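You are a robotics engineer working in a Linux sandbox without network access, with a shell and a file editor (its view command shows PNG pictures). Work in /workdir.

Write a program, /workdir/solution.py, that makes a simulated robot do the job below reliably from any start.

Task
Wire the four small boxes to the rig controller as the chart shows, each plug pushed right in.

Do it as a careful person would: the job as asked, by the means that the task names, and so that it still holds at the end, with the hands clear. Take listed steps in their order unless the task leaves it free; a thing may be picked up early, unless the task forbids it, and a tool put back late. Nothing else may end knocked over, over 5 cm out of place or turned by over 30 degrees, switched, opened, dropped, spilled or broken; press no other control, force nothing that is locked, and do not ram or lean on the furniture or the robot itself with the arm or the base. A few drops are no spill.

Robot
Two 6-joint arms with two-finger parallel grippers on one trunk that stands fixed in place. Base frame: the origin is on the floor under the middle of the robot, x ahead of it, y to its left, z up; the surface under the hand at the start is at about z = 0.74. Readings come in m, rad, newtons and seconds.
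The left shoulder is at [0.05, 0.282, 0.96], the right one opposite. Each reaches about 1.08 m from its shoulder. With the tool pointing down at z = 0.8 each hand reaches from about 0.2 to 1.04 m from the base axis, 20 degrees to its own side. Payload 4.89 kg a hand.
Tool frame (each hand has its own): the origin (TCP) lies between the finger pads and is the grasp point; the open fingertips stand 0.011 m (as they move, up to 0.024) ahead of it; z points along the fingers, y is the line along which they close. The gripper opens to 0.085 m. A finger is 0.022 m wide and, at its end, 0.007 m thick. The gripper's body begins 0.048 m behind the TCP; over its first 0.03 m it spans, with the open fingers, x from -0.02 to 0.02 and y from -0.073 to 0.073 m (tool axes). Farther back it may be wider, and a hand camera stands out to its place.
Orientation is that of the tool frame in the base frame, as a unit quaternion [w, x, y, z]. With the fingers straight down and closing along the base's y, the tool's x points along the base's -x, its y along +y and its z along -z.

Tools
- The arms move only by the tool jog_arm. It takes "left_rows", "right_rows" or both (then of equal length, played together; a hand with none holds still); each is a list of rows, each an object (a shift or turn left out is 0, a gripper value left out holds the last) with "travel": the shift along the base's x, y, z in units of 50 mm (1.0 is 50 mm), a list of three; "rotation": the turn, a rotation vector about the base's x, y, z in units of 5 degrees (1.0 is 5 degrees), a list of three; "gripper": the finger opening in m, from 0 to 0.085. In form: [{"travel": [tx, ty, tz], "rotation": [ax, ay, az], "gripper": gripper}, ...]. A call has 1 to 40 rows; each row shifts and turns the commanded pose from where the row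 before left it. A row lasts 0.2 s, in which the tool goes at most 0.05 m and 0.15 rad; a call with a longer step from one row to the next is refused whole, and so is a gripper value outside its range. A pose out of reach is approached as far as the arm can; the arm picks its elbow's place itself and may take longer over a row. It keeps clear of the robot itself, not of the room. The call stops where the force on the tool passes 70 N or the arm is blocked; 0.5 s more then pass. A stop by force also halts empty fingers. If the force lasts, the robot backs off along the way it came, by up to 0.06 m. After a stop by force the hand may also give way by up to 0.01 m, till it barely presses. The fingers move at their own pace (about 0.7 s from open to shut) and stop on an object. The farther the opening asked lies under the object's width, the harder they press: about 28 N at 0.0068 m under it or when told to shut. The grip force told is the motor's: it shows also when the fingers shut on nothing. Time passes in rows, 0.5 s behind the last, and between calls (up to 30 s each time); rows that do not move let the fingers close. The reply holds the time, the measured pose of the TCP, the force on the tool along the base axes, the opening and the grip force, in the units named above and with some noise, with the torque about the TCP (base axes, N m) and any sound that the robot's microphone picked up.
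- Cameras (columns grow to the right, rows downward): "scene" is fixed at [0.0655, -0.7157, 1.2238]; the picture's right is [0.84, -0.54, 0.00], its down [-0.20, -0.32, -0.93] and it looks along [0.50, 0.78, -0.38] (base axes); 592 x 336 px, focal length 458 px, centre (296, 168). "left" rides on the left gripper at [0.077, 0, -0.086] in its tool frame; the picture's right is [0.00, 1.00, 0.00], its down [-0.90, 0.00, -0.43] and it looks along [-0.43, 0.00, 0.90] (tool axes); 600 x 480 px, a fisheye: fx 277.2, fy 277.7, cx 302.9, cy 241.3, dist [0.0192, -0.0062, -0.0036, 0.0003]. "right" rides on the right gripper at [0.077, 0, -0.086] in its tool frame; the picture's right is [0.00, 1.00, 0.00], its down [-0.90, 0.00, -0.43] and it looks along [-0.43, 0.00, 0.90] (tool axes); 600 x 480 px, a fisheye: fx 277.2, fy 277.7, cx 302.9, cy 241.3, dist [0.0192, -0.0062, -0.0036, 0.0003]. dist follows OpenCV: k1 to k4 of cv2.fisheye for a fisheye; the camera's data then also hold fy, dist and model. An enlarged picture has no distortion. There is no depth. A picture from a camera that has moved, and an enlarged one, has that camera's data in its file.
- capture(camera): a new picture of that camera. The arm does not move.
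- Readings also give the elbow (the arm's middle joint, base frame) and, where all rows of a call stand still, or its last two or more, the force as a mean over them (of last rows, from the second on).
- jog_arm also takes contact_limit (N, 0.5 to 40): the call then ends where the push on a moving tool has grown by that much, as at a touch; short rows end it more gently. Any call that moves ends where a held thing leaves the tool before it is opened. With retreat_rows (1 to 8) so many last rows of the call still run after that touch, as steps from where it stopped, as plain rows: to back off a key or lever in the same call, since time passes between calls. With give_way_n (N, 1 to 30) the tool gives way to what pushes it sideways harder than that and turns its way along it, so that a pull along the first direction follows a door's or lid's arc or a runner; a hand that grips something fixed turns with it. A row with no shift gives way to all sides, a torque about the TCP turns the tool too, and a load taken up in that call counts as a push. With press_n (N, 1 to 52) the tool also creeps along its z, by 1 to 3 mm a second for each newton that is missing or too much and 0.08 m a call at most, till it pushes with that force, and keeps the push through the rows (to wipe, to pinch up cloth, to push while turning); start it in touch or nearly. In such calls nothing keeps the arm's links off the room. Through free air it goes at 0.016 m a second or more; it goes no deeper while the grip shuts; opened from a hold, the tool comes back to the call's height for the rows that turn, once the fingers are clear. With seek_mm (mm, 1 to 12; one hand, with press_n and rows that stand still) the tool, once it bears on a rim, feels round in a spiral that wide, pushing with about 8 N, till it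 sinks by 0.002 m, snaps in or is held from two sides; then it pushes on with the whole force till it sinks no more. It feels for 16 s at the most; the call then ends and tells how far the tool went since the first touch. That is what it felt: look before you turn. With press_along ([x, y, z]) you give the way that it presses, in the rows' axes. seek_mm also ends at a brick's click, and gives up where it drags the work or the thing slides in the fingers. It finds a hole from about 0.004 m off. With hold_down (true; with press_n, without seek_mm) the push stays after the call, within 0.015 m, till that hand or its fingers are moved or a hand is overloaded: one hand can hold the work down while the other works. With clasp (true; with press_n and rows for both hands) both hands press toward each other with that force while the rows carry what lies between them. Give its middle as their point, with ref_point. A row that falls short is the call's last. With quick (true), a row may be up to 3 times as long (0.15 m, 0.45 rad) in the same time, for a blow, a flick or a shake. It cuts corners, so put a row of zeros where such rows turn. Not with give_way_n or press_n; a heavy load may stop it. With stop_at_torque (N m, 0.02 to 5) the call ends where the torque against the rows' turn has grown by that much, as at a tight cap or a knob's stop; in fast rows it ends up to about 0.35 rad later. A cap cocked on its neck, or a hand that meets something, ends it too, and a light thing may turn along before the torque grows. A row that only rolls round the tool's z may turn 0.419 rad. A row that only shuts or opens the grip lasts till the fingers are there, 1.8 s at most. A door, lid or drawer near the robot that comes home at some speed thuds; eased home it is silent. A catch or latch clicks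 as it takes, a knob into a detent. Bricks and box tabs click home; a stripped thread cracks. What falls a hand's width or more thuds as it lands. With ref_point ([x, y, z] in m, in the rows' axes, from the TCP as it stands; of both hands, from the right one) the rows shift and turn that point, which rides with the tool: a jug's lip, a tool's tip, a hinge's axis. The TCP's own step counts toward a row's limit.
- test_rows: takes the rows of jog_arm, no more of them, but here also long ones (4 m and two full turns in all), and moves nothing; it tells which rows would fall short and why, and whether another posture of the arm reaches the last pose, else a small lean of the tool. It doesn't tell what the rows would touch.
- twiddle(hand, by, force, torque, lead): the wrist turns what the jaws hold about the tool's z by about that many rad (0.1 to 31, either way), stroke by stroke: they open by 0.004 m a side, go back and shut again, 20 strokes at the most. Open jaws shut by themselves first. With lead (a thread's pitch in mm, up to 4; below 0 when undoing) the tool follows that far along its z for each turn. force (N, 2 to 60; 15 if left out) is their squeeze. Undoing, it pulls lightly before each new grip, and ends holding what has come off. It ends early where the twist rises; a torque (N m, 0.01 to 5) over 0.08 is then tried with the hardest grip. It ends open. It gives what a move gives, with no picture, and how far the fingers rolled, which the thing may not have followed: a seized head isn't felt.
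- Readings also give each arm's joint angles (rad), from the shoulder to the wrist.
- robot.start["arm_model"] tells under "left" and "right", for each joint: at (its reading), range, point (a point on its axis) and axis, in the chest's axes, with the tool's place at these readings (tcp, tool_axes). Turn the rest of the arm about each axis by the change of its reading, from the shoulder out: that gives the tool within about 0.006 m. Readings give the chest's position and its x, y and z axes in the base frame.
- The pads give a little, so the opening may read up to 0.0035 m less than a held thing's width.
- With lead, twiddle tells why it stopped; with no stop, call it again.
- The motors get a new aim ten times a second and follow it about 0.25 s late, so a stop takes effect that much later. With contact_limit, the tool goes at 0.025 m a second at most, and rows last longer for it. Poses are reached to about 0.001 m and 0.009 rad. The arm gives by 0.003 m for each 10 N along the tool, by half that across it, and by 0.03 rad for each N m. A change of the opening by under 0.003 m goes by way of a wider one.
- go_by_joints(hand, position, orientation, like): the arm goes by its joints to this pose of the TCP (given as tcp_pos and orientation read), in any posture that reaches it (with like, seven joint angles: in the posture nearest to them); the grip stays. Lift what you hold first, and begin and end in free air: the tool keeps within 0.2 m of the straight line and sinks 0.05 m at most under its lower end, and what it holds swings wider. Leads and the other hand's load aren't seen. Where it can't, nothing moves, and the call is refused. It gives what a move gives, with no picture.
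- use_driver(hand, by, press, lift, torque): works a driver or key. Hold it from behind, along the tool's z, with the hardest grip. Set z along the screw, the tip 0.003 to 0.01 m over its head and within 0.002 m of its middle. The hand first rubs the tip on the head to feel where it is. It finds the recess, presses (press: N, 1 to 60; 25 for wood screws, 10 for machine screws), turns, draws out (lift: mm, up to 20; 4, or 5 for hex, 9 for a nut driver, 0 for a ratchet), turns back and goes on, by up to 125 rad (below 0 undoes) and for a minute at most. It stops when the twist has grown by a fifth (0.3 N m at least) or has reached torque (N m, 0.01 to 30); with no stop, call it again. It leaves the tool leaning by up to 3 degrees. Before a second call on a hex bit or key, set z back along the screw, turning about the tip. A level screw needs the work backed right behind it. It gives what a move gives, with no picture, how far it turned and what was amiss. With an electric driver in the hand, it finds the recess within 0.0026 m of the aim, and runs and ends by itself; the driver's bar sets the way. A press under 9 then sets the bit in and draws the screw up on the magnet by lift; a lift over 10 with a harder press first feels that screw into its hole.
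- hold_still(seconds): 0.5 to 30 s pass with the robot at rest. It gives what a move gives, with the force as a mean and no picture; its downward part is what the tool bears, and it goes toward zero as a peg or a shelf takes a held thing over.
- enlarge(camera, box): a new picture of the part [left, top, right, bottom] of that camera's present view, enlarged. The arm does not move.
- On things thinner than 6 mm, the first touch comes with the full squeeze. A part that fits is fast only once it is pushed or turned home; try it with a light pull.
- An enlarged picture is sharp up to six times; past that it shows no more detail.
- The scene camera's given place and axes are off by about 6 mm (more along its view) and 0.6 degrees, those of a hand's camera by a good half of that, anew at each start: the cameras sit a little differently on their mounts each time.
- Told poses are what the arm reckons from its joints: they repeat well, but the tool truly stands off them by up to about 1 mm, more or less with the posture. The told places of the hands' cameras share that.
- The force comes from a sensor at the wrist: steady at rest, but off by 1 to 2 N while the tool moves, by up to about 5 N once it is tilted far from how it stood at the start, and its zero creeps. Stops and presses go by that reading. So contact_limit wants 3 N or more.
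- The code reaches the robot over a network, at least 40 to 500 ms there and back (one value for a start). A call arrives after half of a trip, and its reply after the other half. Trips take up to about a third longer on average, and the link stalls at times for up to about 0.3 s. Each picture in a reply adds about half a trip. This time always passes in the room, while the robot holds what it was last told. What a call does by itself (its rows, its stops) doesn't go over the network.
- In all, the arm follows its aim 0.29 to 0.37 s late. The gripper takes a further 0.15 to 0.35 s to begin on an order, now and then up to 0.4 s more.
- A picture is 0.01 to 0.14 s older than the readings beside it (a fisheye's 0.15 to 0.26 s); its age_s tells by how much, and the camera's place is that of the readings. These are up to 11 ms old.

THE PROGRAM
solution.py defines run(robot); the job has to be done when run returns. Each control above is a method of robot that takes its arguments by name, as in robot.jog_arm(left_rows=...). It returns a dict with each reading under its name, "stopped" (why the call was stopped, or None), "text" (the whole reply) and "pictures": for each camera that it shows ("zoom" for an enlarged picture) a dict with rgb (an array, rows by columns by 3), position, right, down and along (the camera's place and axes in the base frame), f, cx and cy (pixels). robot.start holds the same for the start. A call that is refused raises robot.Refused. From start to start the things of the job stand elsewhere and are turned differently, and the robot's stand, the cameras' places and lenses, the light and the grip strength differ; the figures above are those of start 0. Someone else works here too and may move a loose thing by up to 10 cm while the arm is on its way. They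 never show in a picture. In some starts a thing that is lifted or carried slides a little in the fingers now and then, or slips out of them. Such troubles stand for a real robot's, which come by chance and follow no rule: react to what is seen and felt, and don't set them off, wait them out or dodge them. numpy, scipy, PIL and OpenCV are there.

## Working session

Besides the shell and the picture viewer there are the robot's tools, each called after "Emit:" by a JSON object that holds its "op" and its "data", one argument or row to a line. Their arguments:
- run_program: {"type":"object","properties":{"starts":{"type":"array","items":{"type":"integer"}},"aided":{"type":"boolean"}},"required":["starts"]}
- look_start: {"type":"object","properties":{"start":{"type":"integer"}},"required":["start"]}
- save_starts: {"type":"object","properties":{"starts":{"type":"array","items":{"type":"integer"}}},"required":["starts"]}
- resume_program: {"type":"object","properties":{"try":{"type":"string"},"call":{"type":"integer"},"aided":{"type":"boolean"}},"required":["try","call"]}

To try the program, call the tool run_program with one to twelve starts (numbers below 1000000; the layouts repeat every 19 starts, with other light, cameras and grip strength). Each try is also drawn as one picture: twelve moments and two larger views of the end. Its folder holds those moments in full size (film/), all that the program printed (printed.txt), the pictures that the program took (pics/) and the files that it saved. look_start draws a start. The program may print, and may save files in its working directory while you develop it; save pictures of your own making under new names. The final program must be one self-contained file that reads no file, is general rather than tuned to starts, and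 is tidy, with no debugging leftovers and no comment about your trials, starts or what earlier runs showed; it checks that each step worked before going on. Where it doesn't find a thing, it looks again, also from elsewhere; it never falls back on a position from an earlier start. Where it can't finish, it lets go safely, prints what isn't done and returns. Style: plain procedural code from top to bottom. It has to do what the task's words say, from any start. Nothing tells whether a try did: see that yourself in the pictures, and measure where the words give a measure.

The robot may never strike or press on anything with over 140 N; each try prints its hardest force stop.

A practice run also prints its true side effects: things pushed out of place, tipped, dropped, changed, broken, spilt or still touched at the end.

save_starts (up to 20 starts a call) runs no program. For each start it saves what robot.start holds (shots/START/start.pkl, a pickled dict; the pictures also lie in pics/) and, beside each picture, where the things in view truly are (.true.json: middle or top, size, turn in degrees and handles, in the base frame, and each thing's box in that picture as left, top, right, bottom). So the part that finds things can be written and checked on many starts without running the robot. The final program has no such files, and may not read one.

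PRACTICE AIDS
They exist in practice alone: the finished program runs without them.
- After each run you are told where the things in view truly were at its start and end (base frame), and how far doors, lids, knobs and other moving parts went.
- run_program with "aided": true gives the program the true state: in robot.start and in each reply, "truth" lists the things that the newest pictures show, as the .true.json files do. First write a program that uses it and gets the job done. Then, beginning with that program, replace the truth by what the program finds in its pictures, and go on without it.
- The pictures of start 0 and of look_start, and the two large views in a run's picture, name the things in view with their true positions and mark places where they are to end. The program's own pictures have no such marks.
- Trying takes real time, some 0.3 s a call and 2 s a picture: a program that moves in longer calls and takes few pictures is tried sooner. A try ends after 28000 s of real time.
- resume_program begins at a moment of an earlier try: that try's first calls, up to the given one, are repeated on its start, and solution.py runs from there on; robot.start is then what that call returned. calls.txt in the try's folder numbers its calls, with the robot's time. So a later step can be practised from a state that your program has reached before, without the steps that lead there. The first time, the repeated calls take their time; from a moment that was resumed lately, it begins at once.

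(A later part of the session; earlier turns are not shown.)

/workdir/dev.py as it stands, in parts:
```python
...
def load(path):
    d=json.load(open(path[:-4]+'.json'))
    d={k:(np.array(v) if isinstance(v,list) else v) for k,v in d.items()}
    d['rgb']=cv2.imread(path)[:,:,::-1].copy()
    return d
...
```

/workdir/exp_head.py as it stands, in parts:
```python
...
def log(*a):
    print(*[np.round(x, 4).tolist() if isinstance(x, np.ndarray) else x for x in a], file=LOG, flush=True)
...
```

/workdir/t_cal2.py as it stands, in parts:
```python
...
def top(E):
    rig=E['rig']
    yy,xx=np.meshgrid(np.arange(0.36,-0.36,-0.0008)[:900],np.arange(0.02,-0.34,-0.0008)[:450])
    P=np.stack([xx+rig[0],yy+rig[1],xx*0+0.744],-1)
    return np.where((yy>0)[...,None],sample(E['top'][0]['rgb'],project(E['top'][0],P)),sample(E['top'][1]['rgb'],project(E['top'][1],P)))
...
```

View /workdir/v/a.png

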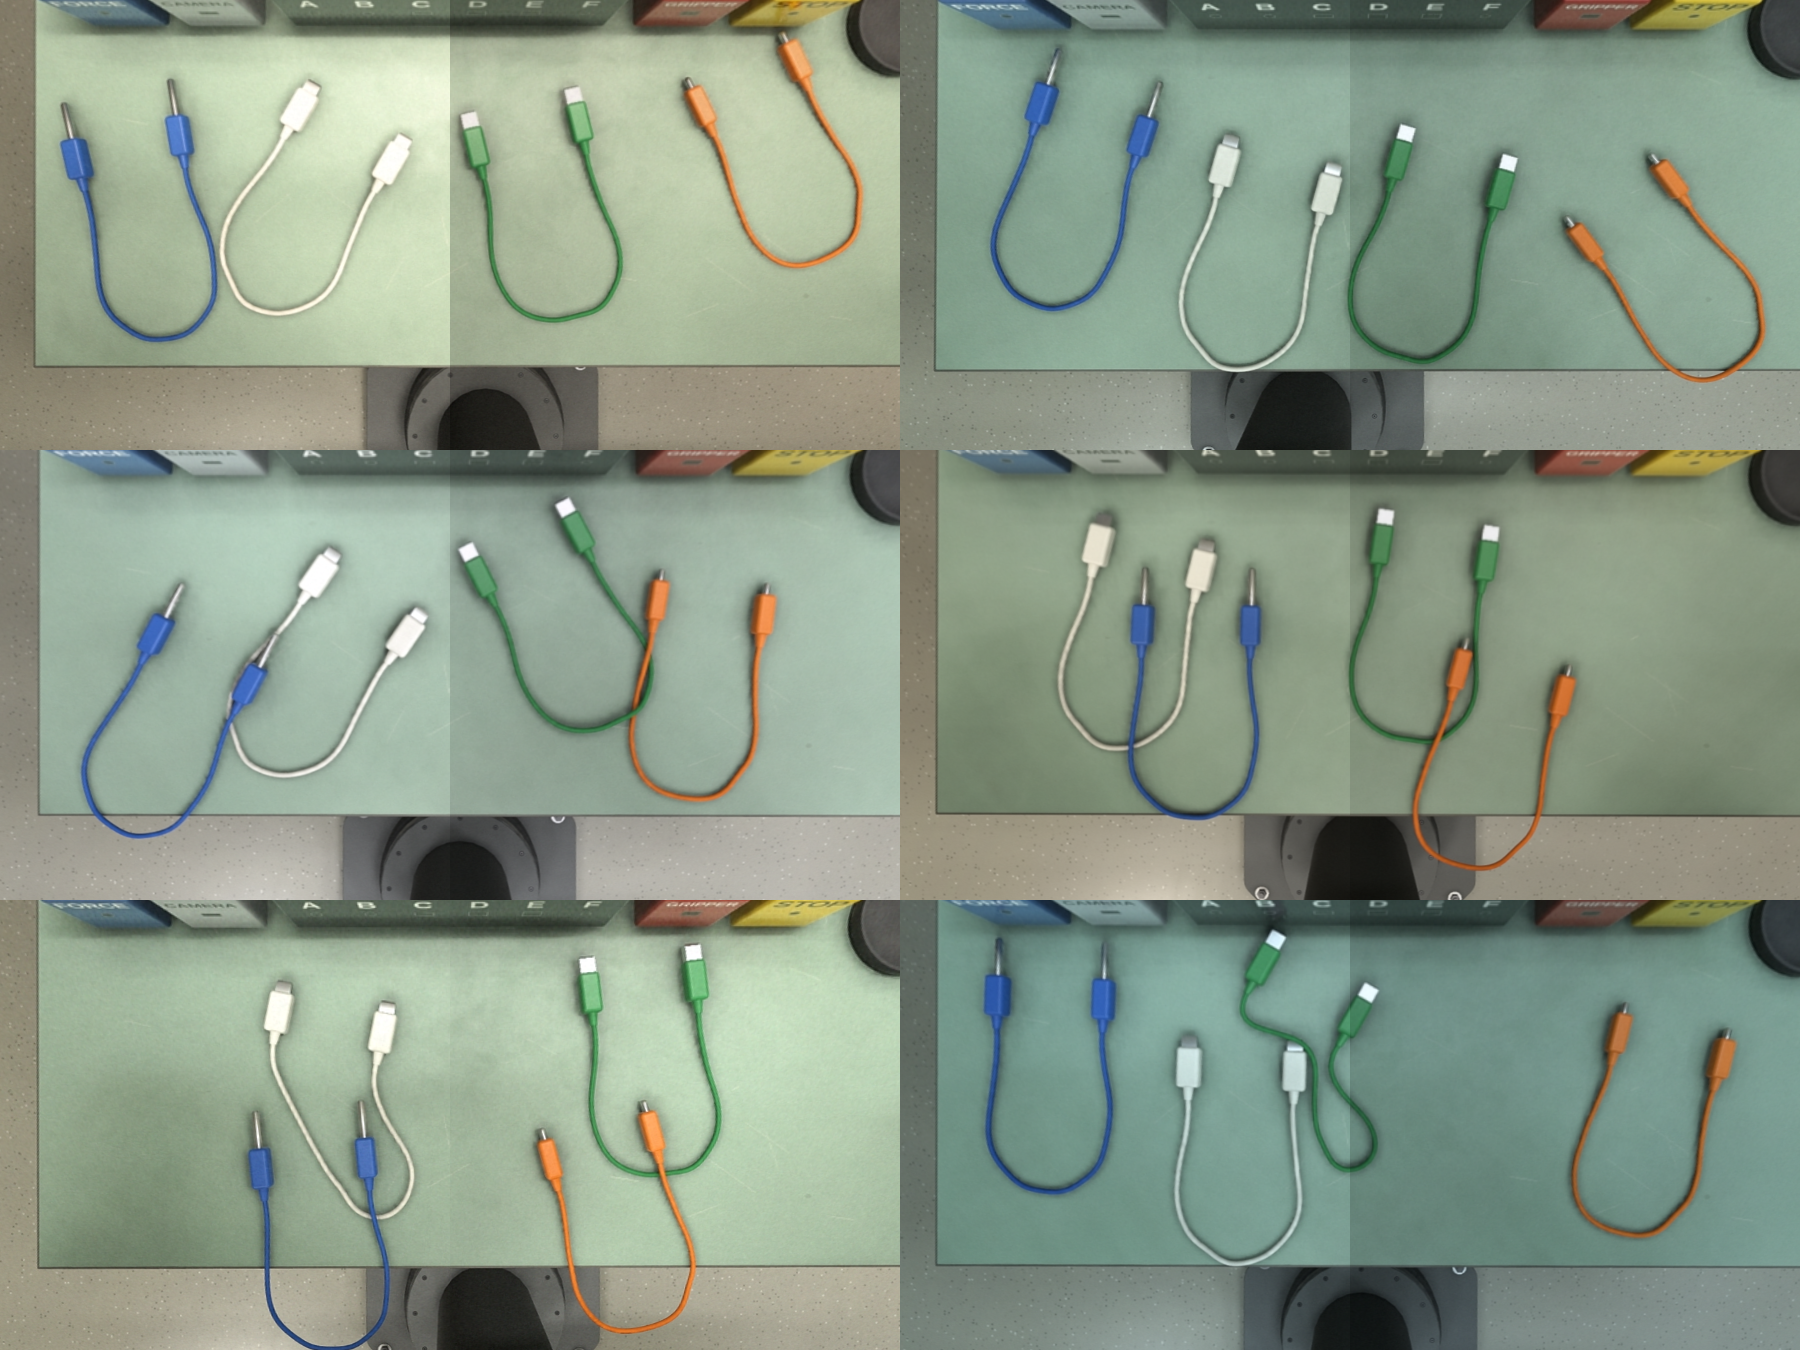

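```bash
cd /workdir
cat > p1.py <<'EOF'
"""Wire the four small boxes to the rig controller.

Lengths are in metres. Once the rig is found, places are given in its frame: the origin lies on the
table under the middle of the controller's front, x points into the sockets, y to the left and z up.
"""
from itertools import combinations

import cv2
import numpy as np
from scipy import ndimage, sparse
from scipy.optimize import least_squares
from scipy.sparse.csgraph import dijkstra
from scipy.spatial import ConvexHull
from scipy.spatial.transform import Rotation

# The chart: each lead's two sockets (left one first), with the sizes of its plugs and of the sockets' rims.
LEADS = {
    "blue": {"sockets": ("FORCE", "B"), "width": 0.015, "height": 0.015, "pin": 0.030, "rim": (0.0081,)},
    "white": {"sockets": ("CAMERA", "C"), "width": 0.018, "height": 0.012, "pin": 0.009, "rim": (0.0138, 0.0063)},
    "green": {"sockets": ("D", "GRIPPER"), "width": 0.016, "height": 0.014, "pin": 0.013, "rim": (0.0136, 0.0097)},
    "orange": {"sockets": ("F", "STOP"), "width": 0.013, "height": 0.013, "pin": 0.0095, "rim": (0.0072,)},
}
SOCKET_Y = {"FORCE": 0.2555, "CAMERA": 0.178, "B": 0.06, "C": 0.02,
            "D": -0.02, "F": -0.10, "GRIPPER": -0.178, "STOP": -0.2555}
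SOCKET_Z = 0.040
BODY, BOOT, CABLE = 0.032, 0.010, 0.28
TABLE_Z = 0.74
AHEAD, LEFT, UP = np.eye(3)


# ---------------------------------------------------------------- geometry and pictures

def turned(yaw, pitch=0.0):
    """Axes turned about the vertical and then raised at the front."""
    return Rotation.from_euler("ZY", [yaw, -pitch]).as_matrix()


def heading(yaw):
    return np.array([np.cos(yaw), np.sin(yaw)])


def wrapped(angle):
    return (angle + np.pi) % (2 * np.pi) - np.pi


def socket_place(name):
    return np.array([0.0, SOCKET_Y[name], SOCKET_Z])


def project(pic, points):
    """Pixels at which a picture shows these points."""
    c = (np.asarray(points) - pic["position"]) @ pic["axes"]
    if pic.get("model") == "fisheye":
        radius = np.maximum(np.hypot(c[..., 0], c[..., 1]), 1e-9)
        angle = np.arctan2(radius, c[..., 2])
        scale = angle * np.polyval([*pic["dist"][::-1], 1.0], angle ** 2) / radius
    else:
        scale = 1.0 / np.maximum(c[..., 2], 1e-6)
    return np.stack([pic["cx"] + pic["f"] * c[..., 0] * scale,
                     pic["cy"] + pic.get("fy", pic["f"]) * c[..., 1] * scale], axis=-1)


def sample(image, pixels):
    pixels = np.asarray(pixels, np.float32)
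    return cv2.remap(image, pixels[..., 0], pixels[..., 1], cv2.INTER_LINEAR, borderMode=cv2.BORDER_REPLICATE)


def log_colours(pic, blur=0.7):
    return np.log(cv2.GaussianBlur(pic["rgb"].astype(np.float32), (0, 0), blur) + 8.0)


def ramp(value, low, high):
    return np.clip((value - low) / (high - low), 0.0, 1.0)


def plane(xs, ys, z):
    x, y = np.meshgrid(xs, ys, indexing="ij")
    return np.dstack([x, y, np.full_like(x, z)])
EOF
cat > p3.py <<'EOF'


# ---------------------------------------------------------------- seeing the leads from above

MAP_CORNER, MAP_SHAPE, MAP_STEP, MAP_Z = np.array([-0.37, -0.38]), (380, 760), 0.001, 0.005


def colour_scores(tint):
    """How much each pixel looks like each coloured lead, from its log colours less the table's."""
    r, g, b = np.moveaxis(tint, -1, 0)
    return {"blue": ramp(b - r, 0.25, 0.75) * ramp(b - g, 0.1, 0.3),
            "green": ramp(g - r, 0.12, 0.45) * ramp(g - b, 0.02, 0.15),
            "orange": ramp(r - g, 0.3, 0.7) * ramp(r - b, 0.4, 0.7)}


def lead_maps(tiles):
    """One map of the table for each lead's colour, from pictures of its left and right half."""
    ground = plane(*[c + MAP_STEP * np.arange(n) for c, n in zip(MAP_CORNER, MAP_SHAPE)], MAP_Z)
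    halves = []
    for pic, part in zip(tiles[::-1], np.split(ground, 2, axis=1)):
        seen = sample(log_colours(pic), project(pic, part))
        table = (part[..., 0] > -0.25) & (part[..., 0] < -0.03) & (abs(part[..., 1]) < 0.3)
        scores = colour_scores(seen - np.median(seen[table], axis=0))
        lift = seen - cv2.medianBlur(np.uint8(np.clip(seen * 100 - 305, 0, 255)), 61) / 100 - 3.055
        scores["white"] = ramp(np.minimum(lift[..., 0], lift[..., 2]), 0.05, 0.17)
        halves.append(scores)
    return {colour: np.hstack([half[colour] for half in halves]).astype(np.float32) for colour in LEADS}


def on_map(image, points):
    return ndimage.map_coordinates(image, ((np.asarray(points) - MAP_CORNER) / MAP_STEP).T, order=1)


def at_height(points, eye, seen_at, height):
    """Where the lines of sight through points at one height pass another height."""
    return eye[:2] + (points - eye[:2]) * np.atleast_1d((eye[2] - height) / (eye[2] - seen_at))[:, None]


def find_lying_plugs(maps, colour, count):
    """The best matches (x, y, yaw) of a plug's outline; other leads lying across it don't count against it."""
    own = maps[colour].copy()
    own[int(-MAP_CORNER[0] / MAP_STEP):] = 0
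    hidden = np.maximum.reduce([maps[other] for other in LEADS if other != colour])
    own, hidden = [cv2.resize(m, None, fx=0.5, fy=0.5, interpolation=cv2.INTER_AREA) for m in (own, hidden)]
    x, y = np.meshgrid(*[np.arange(-20, 21) * 2 * MAP_STEP] * 2, indexing="ij")
    best, best_yaw = np.zeros_like(own), np.zeros_like(own)
    for yaw in np.radians(np.arange(-180, 180, 5)):
        along, across = x * np.cos(yaw) + y * np.sin(yaw), abs(y * np.cos(yaw) - x * np.sin(yaw))
        out = np.maximum(abs(along) - BODY / 2, across - LEADS[colour]["width"] / 2)
        body = ramp(-out, -0.001, 0.001)
        tail = ramp(-across, -0.003, -0.001) * (along < -BODY / 2) * (along > -0.036)
        margin = ramp(out, 0.0, 0.002) * (out < 0.006) * (across > 0.006)
        front = (along > BODY / 2 + 0.002) * (along < 0.036) * (across < 0.003)
        inside = 0.7 * body / body.sum() + 0.3 * tail / tail.sum()
        outside = 0.8 * margin / margin.sum() + 0.1 * front / front.sum()
        match = cv2.filter2D(own, -1, inside - outside) + 0.4 * cv2.filter2D(hidden, -1, inside)
        best_yaw[match > best] = yaw
        best = np.maximum(best, match)
    plugs = []
    for _ in range(count):
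        row, col = np.unravel_index(best.argmax(), best.shape)
        if best[row, col] > 0.55:
            plugs.append((*(MAP_CORNER + MAP_STEP * (2 * np.array([row, col]) + 0.5)), float(best_yaw[row, col])))
        cv2.circle(best, (int(col), int(row)), 7, 0.0, -1)
    return plugs


def resampled(line, count):
    run = np.r_[0, np.cumsum(np.linalg.norm(np.diff(line, axis=0), axis=1))]
    return np.stack([np.interp(np.linspace(0, run[-1], count), run, c) for c in line.T], axis=1), run[-1]


def trace_cable(maps, colour, start, end):
    """The cheapest way along the lead's colour from one boot to the other, and the share of it that shows."""
    lit = np.maximum(cv2.GaussianBlur(maps[colour], (0, 0), 1.0), 0.15 * np.maximum.reduce(list(maps.values())))
    cost = 1.0 / (0.02 + lit ** 2)
    cell = np.arange(cost.size).reshape(cost.shape)
    links = [(cell[1:], cell[:-1], 1.0), (cell[:, 1:], cell[:, :-1], 1.0),
             (cell[1:, 1:], cell[:-1, :-1], 1.41), (cell[1:, :-1], cell[:-1, 1:], 1.41)]
    graph = sparse.csr_matrix((np.concatenate([(step * (cost.flat[a] + cost.flat[b])).ravel() for a, b, step in links]),
                               [np.concatenate([link[k].ravel() for link in links]) for k in (0, 1)]), (cost.size,) * 2)
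    first, last = [cell[tuple(np.clip((p - MAP_CORNER) / MAP_STEP, 0, np.array(MAP_SHAPE) - 1).astype(int))]
                   for p in (start, end)]
    before = dijkstra(graph, directed=False, indices=last, return_predecessors=True)[1]
    way = [first]
    while way[-1] != last:
        way.append(before[way[-1]])
    line = MAP_CORNER + MAP_STEP * np.stack(np.unravel_index(way, cost.shape), axis=1)
    return ndimage.gaussian_filter1d(line, 4, axis=0, mode="nearest"), np.mean(on_map(maps[colour], line) > 0.3)


def crossings(a, b):
    """Where two lines cross, and for each crossing whether a passes b from the right (1) or left (-1)."""
    da, db, gap = np.diff(a, axis=0)[:, None], np.diff(b, axis=0)[None], b[None, :-1] - a[:-1, None]
    det, s, t = [u[..., 0] * v[..., 1] - u[..., 1] * v[..., 0] for u, v in ((da, db), (gap, db), (gap, da))]
    det = np.where(det == 0, 1e-12, det)
    i, j = np.nonzero((s / det >= 0) & (s / det < 1) & (t / det >= 0) & (t / det < 1))
    return a[i] + da[i, 0] * (s / det)[i, j, None], np.sign(det[i, j]).astype(int)
EOF
cat > t_per.py <<'EOF'
import pickle,time,sys
exec(open('p1.py').read()+open('p3.py').read())
ALL=pickle.load(open('all.pkl','rb'))
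def torig(pic,rig):
    M=turned(rig[3]); o=rig[:3]-[0,0,0.04]
    return dict(pic,position=(pic['position']-o)@M,axes=M.T@np.array([pic['right'],pic['down'],pic['along']]).T)
ims=[]
for s,E in ALL.items():
  for h in ('left','right'):
    t=time.time()
    rig=E[h]['rig']; tiles=[torig(p,rig) for p in E[h]['top']]
    maps=lead_maps(tiles); out=f'{s} {h[0]}'
    im=np.clip(sum(maps[c][...,None]*np.array(k) for c,k in zip(LEADS,[(200,60,0),(150,150,150),(0,150,0),(0,90,200)])),0,255).astype(np.uint8)
    px=lambda p:np.int32((np.asarray(p)-MAP_CORNER)[...,::-1]/MAP_STEP)
    lines={}
    for c in LEADS:
        P=find_lying_plugs(maps,c,2)
        T=[(np.array(x['centre'][:2])+heading(np.radians(x['yaw']+90))*(0.005-LEADS[c]['pin']/2)-rig[:2],np.radians(x['yaw']+90)) for x in E['truth'] if x['name']==c+' plug']
        err=[min((np.linalg.norm(at_height(np.array([p[:2]]),tiles[0]['position'],MAP_Z,0.008)[0]-q)*1000,np.degrees(wrapped(p[2]-y))) for q,y in T) for p in P]
        if len(P)<2: out+=' MISSING '+c; continue
        line,share=trace_cable(maps,c,*[np.array(p[:2])-0.026*heading(p[2]) for p in P])
        lines[c]=np.vstack([np.array(P[0][:2])+0.016*heading(P[0][2]),resampled(line,90)[0],np.array(P[1][:2])+0.016*heading(P[1][2])])
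        cv2.polylines(im,[px(lines[c])],False,(0,255,255),1)
        out+=f" | {max(e[0] for e in err):.1f} {max(abs(e[1]) for e in err):.0f} L{resampled(line,9)[1]*1000:.0f} {share:.2f}"
    for a,b in combinations(lines,2):
        pts,sg=crossings(lines[a],lines[b])
        for p,k in zip(pts,sg): out+=f" {a[0]}{'>' if on_map(maps[a],[p])[0]>on_map(maps[b],[p])[0] else '<'}{b[0]}{k:+d}({on_map(maps[a],[p])[0]:.1f},{on_map(maps[b],[p])[0]:.1f})"
    print(out,round(time.time()-t,1))
    if (s,h) in ((10,'left'),(11,'right'),(20,'right'),(19,'left'),(24,'left'),(37,'right')): ims.append(im[::-1,::-1])
cv2.imwrite('v/a.png',np.vstack([np.hstack(ims[k:k+2]) for k in (0,2,4)]))
EOF
python3 t_per.py
```

```text
10 l | 2.7 2 L309 1.00 | 1.4 5 L310 1.00 | 5.8 4 L298 1.00 MISSING orange 3.2
10 r | 3.2 2 L307 1.00 | 1.3 0 L311 1.00 | 6.6 1 L299 1.00 MISSING orange 3.0
11 l | 1.3 3 L305 1.00 | 2.5 0 L312 1.00 | 2.1 1 L305 1.00 | 1.3 2 L303 1.00 3.0
11 r | 3.6 3 L307 1.00 | 2.6 0 L313 1.00 | 4.5 4 L305 1.00 | 4.6 2 L303 1.00 2.7
19 l | 2.1 2 L309 0.95 | 2.2 4 L313 1.00 | 1.9 1 L306 1.00 | 2.2 2 L309 1.00 b<w+1(0.0,1.0) b<w-1(0.0,1.0) 2.7
19 r | 1.2 2 L307 0.95 | 3.1 2 L313 1.00 | 2.7 1 L307 1.00 | 2.4 2 L314 1.00 b<w+1(0.0,1.0) b<w-1(0.0,1.0) 2.7
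20 l | 1.5 3 L302 1.00 | 2.6 0 L309 0.81 | 2.4 3 L304 0.96 | 1.4 3 L306 0.97 b>w+1(1.0,0.0) g<o+1(0.0,0.8) g>o-1(1.0,0.0) 2.9
20 r | 1.6 3 L299 1.00 | 3.3 0 L308 0.82 | 2.4 3 L303 0.95 | 2.5 3 L307 0.97 b>w+1(1.0,0.0) g>o-1(1.0,0.0) g<o+1(0.0,0.8) 2.8
23 l | 4.9 1 L299 1.00 | 2.4 1 L311 1.00 | 5.8 2 L302 1.00 | 4.4 0 L308 1.00 2.7
23 r | 3.2 1 L301 1.00 | 3.1 1 L308 1.00 | 4.3 2 L306 1.00 | 4.2 0 L310 1.00 2.7
24 l | 2.2 1 L310 1.00 | 5.1 4 L314 0.97 | 2.0 2 L302 1.00 | 1.9 1 L306 1.00 w<g-1(0.0,1.0) 2.8
24 r | 2.1 1 L309 1.00 | 1.6 4 L314 0.98 | 3.6 2 L303 1.00 | 2.5 1 L305 1.00 w<g+1(0.0,1.0) 2.8
28 l | 2.0 1 L308 1.00 | 1.8 1 L311 0.95 | 2.2 2 L300 1.00 | 1.7 3 L307 1.00 b>w-1(1.0,0.0) b>w+1(1.0,0.0) 2.8
28 r | 2.0 1 L307 1.00 | 4.2 1 L313 0.95 | 4.4 2 L298 1.00 | 2.8 3 L309 1.00 b>w-1(1.0,0.0) b>w+1(0.9,0.0) 2.8
31 l | 6.1 2 L301 1.00 | 3.2 1 L311 0.97 | 5.3 1 L305 0.98 | 5.4 2 L306 1.00 b>w+1(1.0,0.0) g<o-1(0.0,0.8) 2.8
31 r | 3.0 3 L301 1.00 | 1.8 4 L311 0.97 | 2.8 1 L304 0.98 | 3.0 2 L304 1.00 b>w-1(1.0,0.0) g<o-1(0.0,0.9) 2.8
33 l | 1.6 1 L301 1.00 | 2.0 3 L309 1.00 | 2.7 2 L303 1.00 | 1.6 2 L307 0.98 g>o-1(0.8,0.0) 2.6
33 r | 3.6 1 L303 1.00 | 3.8 2 L308 1.00 | 3.1 2 L304 1.00 | 2.6 2 L303 0.98 g>o+1(1.0,0.0) 2.8
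34 l | 1.3 3 L309 1.00 | 1.7 4 L307 0.98 | 1.5 2 L304 0.97 | 0.9 1 L303 1.00 b>w-1(1.0,0.0) g<o-1(0.0,0.9) 2.5
34 r | 3.6 2 L308 1.00 | 4.0 4 L308 0.98 | 4.3 2 L304 0.97 | 3.8 1 L304 1.00 b>w-1(1.0,0.0) g<o-1(0.0,0.9) 2.9
35 l | 0.8 1 L298 1.00 | 2.4 6 L311 0.98 | 2.2 2 L304 0.98 | 2.6 0 L304 1.00 b>w-1(1.0,0.0) g<o-1(0.0,0.7) 2.8
35 r | 2.7 1 L297 1.00 | 2.1 1 L310 0.97 | 2.8 2 L304 0.98 | 3.0 0 L303 1.00 b>w-1(1.0,0.0) g<o-1(0.0,0.8) 2.8
37 l | 1.5 3 L307 1.00 | 2.0 2 L311 1.00 | 2.0 0 L302 1.00 | 3.3 1 L306 1.00 2.7
37 r | 2.5 3 L307 1.00 | 4.2 2 L311 1.00 | 3.8 0 L304 1.00 | 1.2 1 L305 1.00 2.7
```

View /workdir/v/a.png

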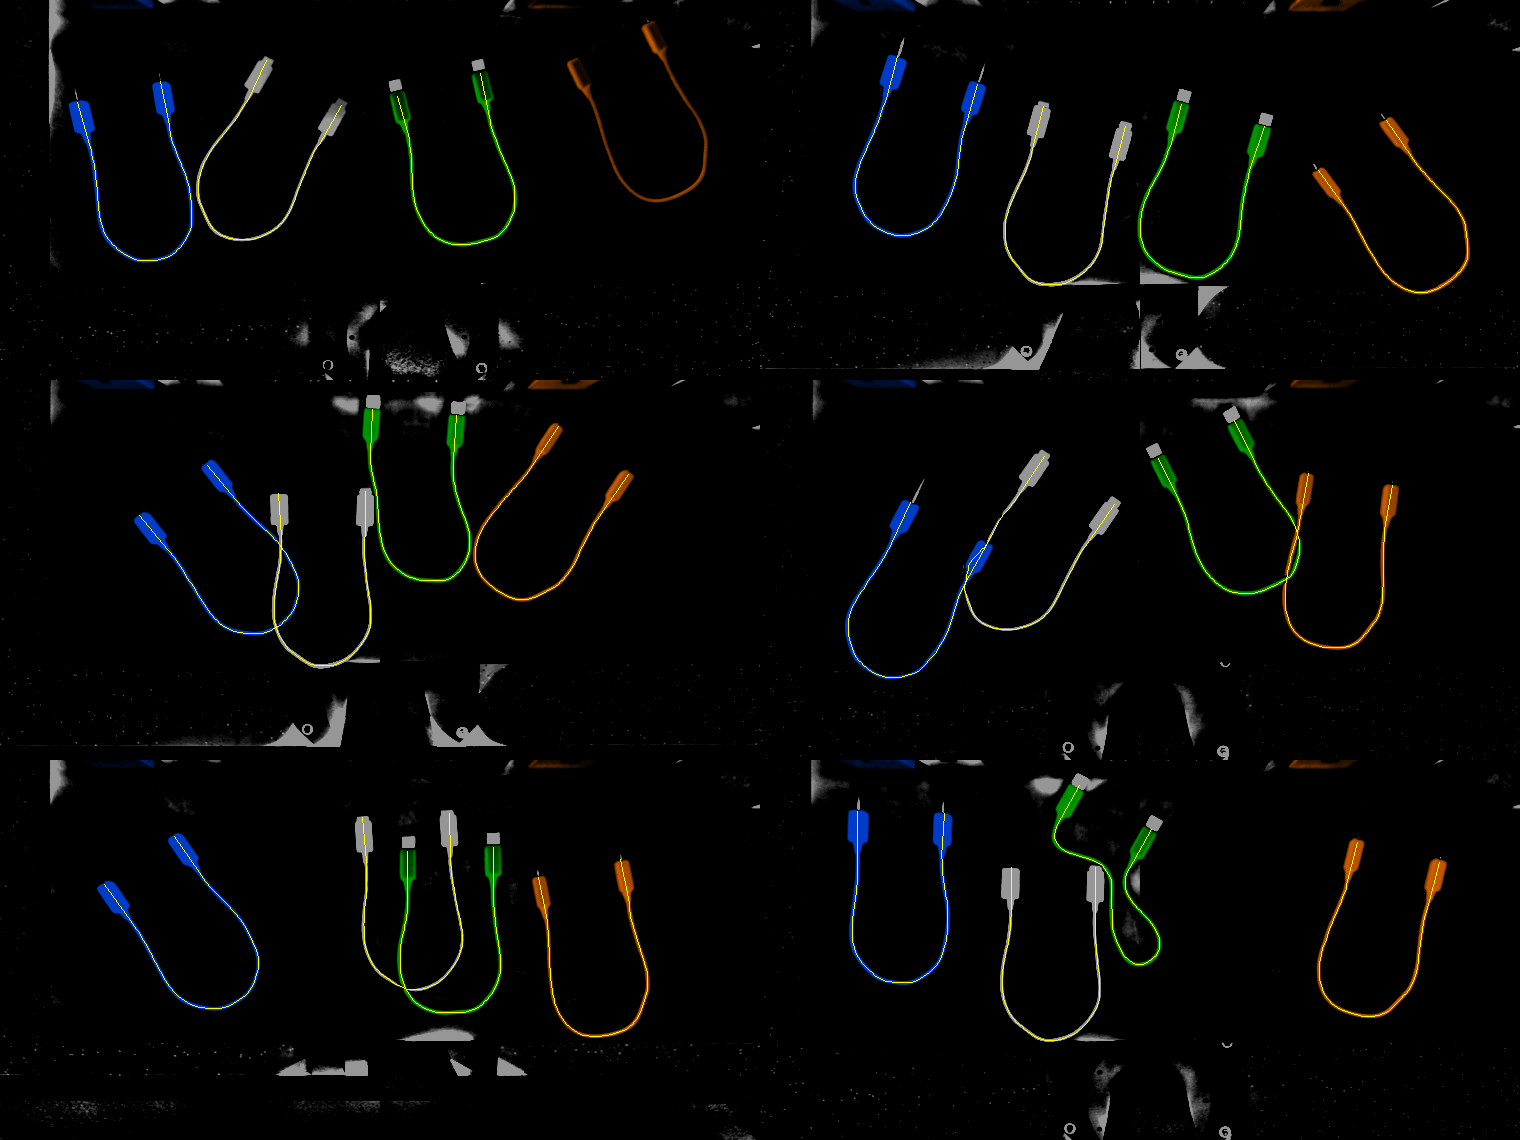

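```bash
cd /workdir && ls -la && cat p1.py && cat p3.py
```

```text
total 76104
drwxr-xr-x  7 agent agent     4096 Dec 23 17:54 .
drwxr-xr-x 22 root  root      4096 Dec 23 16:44 ..
-rw-r--r--  1 agent agent     6996 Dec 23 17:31 aided.py
-rw-r--r--  1 agent agent 77820244 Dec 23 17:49 all.pkl
-rw-r--r--  1 agent agent     2383 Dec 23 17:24 base.py
-rw-r--r--  1 agent agent     1416 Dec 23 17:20 dev.py
-rw-r--r--  1 agent agent     3796 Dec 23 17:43 exp_head.py
-rw-r--r--  1 agent agent      437 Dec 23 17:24 head_exp.py
-rw-r--r--  1 agent agent      637 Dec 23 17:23 mont.py
-rw-r--r--  1 agent agent     2904 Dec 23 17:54 p1.py
-rw-r--r--  1 agent agent     5546 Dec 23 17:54 p3.py
drwxr-xr-x  2 agent agent     4096 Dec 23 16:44 pics
drwxr-xr-x 31 agent agent     4096 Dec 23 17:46 runs
drwxr-xr-x 21 agent agent     4096 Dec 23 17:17 shots
-rw-r--r--  1 agent agent    10596 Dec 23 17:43 solution.py
drwxr-xr-x  3 agent agent     4096 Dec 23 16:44 start0
-rw-r--r--  1 agent agent     1374 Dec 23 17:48 t_cal.py
-rw-r--r--  1 agent agent     1911 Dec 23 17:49 t_cal2.py
-rw-r--r--  1 agent agent     2053 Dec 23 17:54 t_per.py
drwxr-xr-x  2 agent agent     4096 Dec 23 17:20 v
-rw-r--r--  1 agent agent     4951 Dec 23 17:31 vis.py
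"""Wire the four small boxes to the rig controller.

Lengths are in metres. Once the rig is found, places are given in its frame: the origin lies on the
table under the middle of the controller's front, x points into the sockets, y to the left and z up.
"""
from itertools import combinations

import cv2
import numpy as np
from scipy import ndimage, sparse
from scipy.optimize import least_squares
from scipy.sparse.csgraph import dijkstra
from scipy.spatial import ConvexHull
from scipy.spatial.transform import Rotation

# The chart: each lead's two sockets (left one first), with the sizes of its plugs and of the sockets' rims.
LEADS = {
    "blue": {"sockets": ("FORCE", "B"), "width": 0.015, "height": 0.015, "pin": 0.030, "rim": (0.0081,)},
    "white": {"sockets": ("CAMERA", "C"), "width": 0.018, "height": 0.012, "pin": 0.009, "rim": (0.0138, 0.0063)},
    "green": {"sockets": ("D", "GRIPPER"), "width": 0.016, "height": 0.014, "pin": 0.013, "rim": (0.0136, 0.0097)},
    "orange": {"sockets": ("F", "STOP"), "width": 0.013, "height": 0.013, "pin": 0.0095, "rim": (0.0072,)},
}
SOCKET_Y = {"FORCE": 0.2555, "CAMERA": 0.178, "B": 0.06, "C": 0.02,
            "D": -0.02, "F": -0.10, "GRIPPER": -0.178, "STOP": -0.2555}
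SOCKET_Z = 0.040
BODY, BOOT, CABLE = 0.032, 0.010, 0.28
TABLE_Z = 0.74
AHEAD, LEFT, UP = np.eye(3)


# ---------------------------------------------------------------- geometry and pictures

def turned(yaw, pitch=0.0):
    """Axes turned about the vertical and then raised at the front."""
    return Rotation.from_euler("ZY", [yaw, -pitch]).as_matrix()


def heading(yaw):
    return np.array([np.cos(yaw), np.sin(yaw)])


def wrapped(angle):
    return (angle + np.pi) % (2 * np.pi) - np.pi


def socket_place(name):
    return np.array([0.0, SOCKET_Y[name], SOCKET_Z])


def project(pic, points):
    """Pixels at which a picture shows these points."""
    c = (np.asarray(points) - pic["position"]) @ pic["axes"]
    if pic.get("model") == "fisheye":
        radius = np.maximum(np.hypot(c[..., 0], c[..., 1]), 1e-9)
        angle = np.arctan2(radius, c[..., 2])
        scale = angle * np.polyval([*pic["dist"][::-1], 1.0], angle ** 2) / radius
    else:
        scale = 1.0 / np.maximum(c[..., 2], 1e-6)
    return np.stack([pic["cx"] + pic["f"] * c[..., 0] * scale,
                     pic["cy"] + pic.get("fy", pic["f"]) * c[..., 1] * scale], axis=-1)


def sample(image, pixels):
    pixels = np.asarray(pixels, np.float32)
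    return cv2.remap(image, pixels[..., 0], pixels[..., 1], cv2.INTER_LINEAR, borderMode=cv2.BORDER_REPLICATE)


def log_colours(pic, blur=0.7):
    return np.log(cv2.GaussianBlur(pic["rgb"].astype(np.float32), (0, 0), blur) + 8.0)


def ramp(value, low, high):
    return np.clip((value - low) / (high - low), 0.0, 1.0)


def plane(xs, ys, z):
    x, y = np.meshgrid(xs, ys, indexing="ij")
    return np.dstack([x, y, np.full_like(x, z)])


# ---------------------------------------------------------------- seeing the leads from above

MAP_CORNER, MAP_SHAPE, MAP_STEP, MAP_Z = np.array([-0.37, -0.38]), (380, 760), 0.001, 0.005


def colour_scores(tint):
    """How much each pixel looks like each coloured lead, from its log colours less the table's."""
    r, g, b = np.moveaxis(tint, -1, 0)
    return {"blue": ramp(b - r, 0.25, 0.75) * ramp(b - g, 0.1, 0.3),
            "green": ramp(g - r, 0.12, 0.45) * ramp(g - b, 0.02, 0.15),
            "orange": ramp(r - g, 0.3, 0.7) * ramp(r - b, 0.4, 0.7)}


def lead_maps(tiles):
    """One map of the table for each lead's colour, from pictures of its left and right half."""
    ground = plane(*[c + MAP_STEP * np.arange(n) for c, n in zip(MAP_CORNER, MAP_SHAPE)], MAP_Z)
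    halves = []
    for pic, part in zip(tiles[::-1], np.split(ground, 2, axis=1)):
        seen = sample(log_colours(pic), project(pic, part))
        table = (part[..., 0] > -0.25) & (part[..., 0] < -0.03) & (abs(part[..., 1]) < 0.3)
        scores = colour_scores(seen - np.median(seen[table], axis=0))
        lift = seen - cv2.medianBlur(np.uint8(np.clip(seen * 100 - 305, 0, 255)), 61) / 100 - 3.055
        scores["white"] = ramp(np.minimum(lift[..., 0], lift[..., 2]), 0.05, 0.17)
        halves.append(scores)
    return {colour: np.hstack([half[colour] for half in halves]).astype(np.float32) for colour in LEADS}


def on_map(image, points):
    return ndimage.map_coordinates(image, ((np.asarray(points) - MAP_CORNER) / MAP_STEP).T, order=1)


def at_height(points, eye, seen_at, height):
    """Where the lines of sight through points at one height pass another height."""
    return eye[:2] + (points - eye[:2]) * np.atleast_1d((eye[2] - height) / (eye[2] - seen_at))[:, None]


def find_lying_plugs(maps, colour, count):
    """The best matches (x, y, yaw) of a plug's outline; other leads lying across it don't count against it."""
    own = maps[colour].copy()
    own[int(-MAP_CORNER[0] / MAP_STEP):] = 0
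    hidden = np.maximum.reduce([maps[other] for other in LEADS if other != colour])
    own, hidden = [cv2.resize(m, None, fx=0.5, fy=0.5, interpolation=cv2.INTER_AREA) for m in (own, hidden)]
    x, y = np.meshgrid(*[np.arange(-20, 21) * 2 * MAP_STEP] * 2, indexing="ij")
    best, best_yaw = np.zeros_like(own), np.zeros_like(own)
    for yaw in np.radians(np.arange(-180, 180, 5)):
        along, across = x * np.cos(yaw) + y * np.sin(yaw), abs(y * np.cos(yaw) - x * np.sin(yaw))
        out = np.maximum(abs(along) - BODY / 2, across - LEADS[colour]["width"] / 2)
        body = ramp(-out, -0.001, 0.001)
        tail = ramp(-across, -0.003, -0.001) * (along < -BODY / 2) * (along > -0.036)
        margin = ramp(out, 0.0, 0.002) * (out < 0.006) * (across > 0.006)
        front = (along > BODY / 2 + 0.002) * (along < 0.036) * (across < 0.003)
        inside = 0.7 * body / body.sum() + 0.3 * tail / tail.sum()
        outside = 0.8 * margin / margin.sum() + 0.1 * front / front.sum()
        match = cv2.filter2D(own, -1, inside - outside) + 0.4 * cv2.filter2D(hidden, -1, inside)
        best_yaw[match > best] = yaw
        best = np.maximum(best, match)
    plugs = []
    for _ in range(count):
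        row, col = np.unravel_index(best.argmax(), best.shape)
        if best[row, col] > 0.55:
            plugs.append((*(MAP_CORNER + MAP_STEP * (2 * np.array([row, col]) + 0.5)), float(best_yaw[row, col])))
        cv2.circle(best, (int(col), int(row)), 7, 0.0, -1)
    return plugs


def resampled(line, count):
    run = np.r_[0, np.cumsum(np.linalg.norm(np.diff(line, axis=0), axis=1))]
    return np.stack([np.interp(np.linspace(0, run[-1], count), run, c) for c in line.T], axis=1), run[-1]


def trace_cable(maps, colour, start, end):
    """The cheapest way along the lead's colour from one boot to the other, and the share of it that shows."""
    lit = np.maximum(cv2.GaussianBlur(maps[colour], (0, 0), 1.0), 0.15 * np.maximum.reduce(list(maps.values())))
    cost = 1.0 / (0.02 + lit ** 2)
    cell = np.arange(cost.size).reshape(cost.shape)
    links = [(cell[1:], cell[:-1], 1.0), (cell[:, 1:], cell[:, :-1], 1.0),
             (cell[1:, 1:], cell[:-1, :-1], 1.41), (cell[1:, :-1], cell[:-1, 1:], 1.41)]
    graph = sparse.csr_matrix((np.concatenate([(step * (cost.flat[a] + cost.flat[b])).ravel() for a, b, step in links]),
                               [np.concatenate([link[k].ravel() for link in links]) for k in (0, 1)]), (cost.size,) * 2)
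    first, last = [cell[tuple(np.clip((p - MAP_CORNER) / MAP_STEP, 0, np.array(MAP_SHAPE) - 1).astype(int))]
                   for p in (start, end)]
    before = dijkstra(graph, directed=False, indices=last, return_predecessors=True)[1]
    way = [first]
    while way[-1] != last:
        way.append(before[way[-1]])
    line = MAP_CORNER + MAP_STEP * np.stack(np.unravel_index(way, cost.shape), axis=1)
    return ndimage.gaussian_filter1d(line, 4, axis=0, mode="nearest"), np.mean(on_map(maps[colour], line) > 0.3)


def crossings(a, b):
    """Where two lines cross, and for each crossing whether a passes b from the right (1) or left (-1)."""
    da, db, gap = np.diff(a, axis=0)[:, None], np.diff(b, axis=0)[None], b[None, :-1] - a[:-1, None]
    det, s, t = [u[..., 0] * v[..., 1] - u[..., 1] * v[..., 0] for u, v in ((da, db), (gap, db), (gap, da))]
    det = np.where(det == 0, 1e-12, det)
    i, j = np.nonzero((s / det >= 0) & (s / det < 1) & (t / det >= 0) & (t / det < 1))
    return a[i] + da[i, 0] * (s / det)[i, j, None], np.sign(det[i, j]).astype(int)
```

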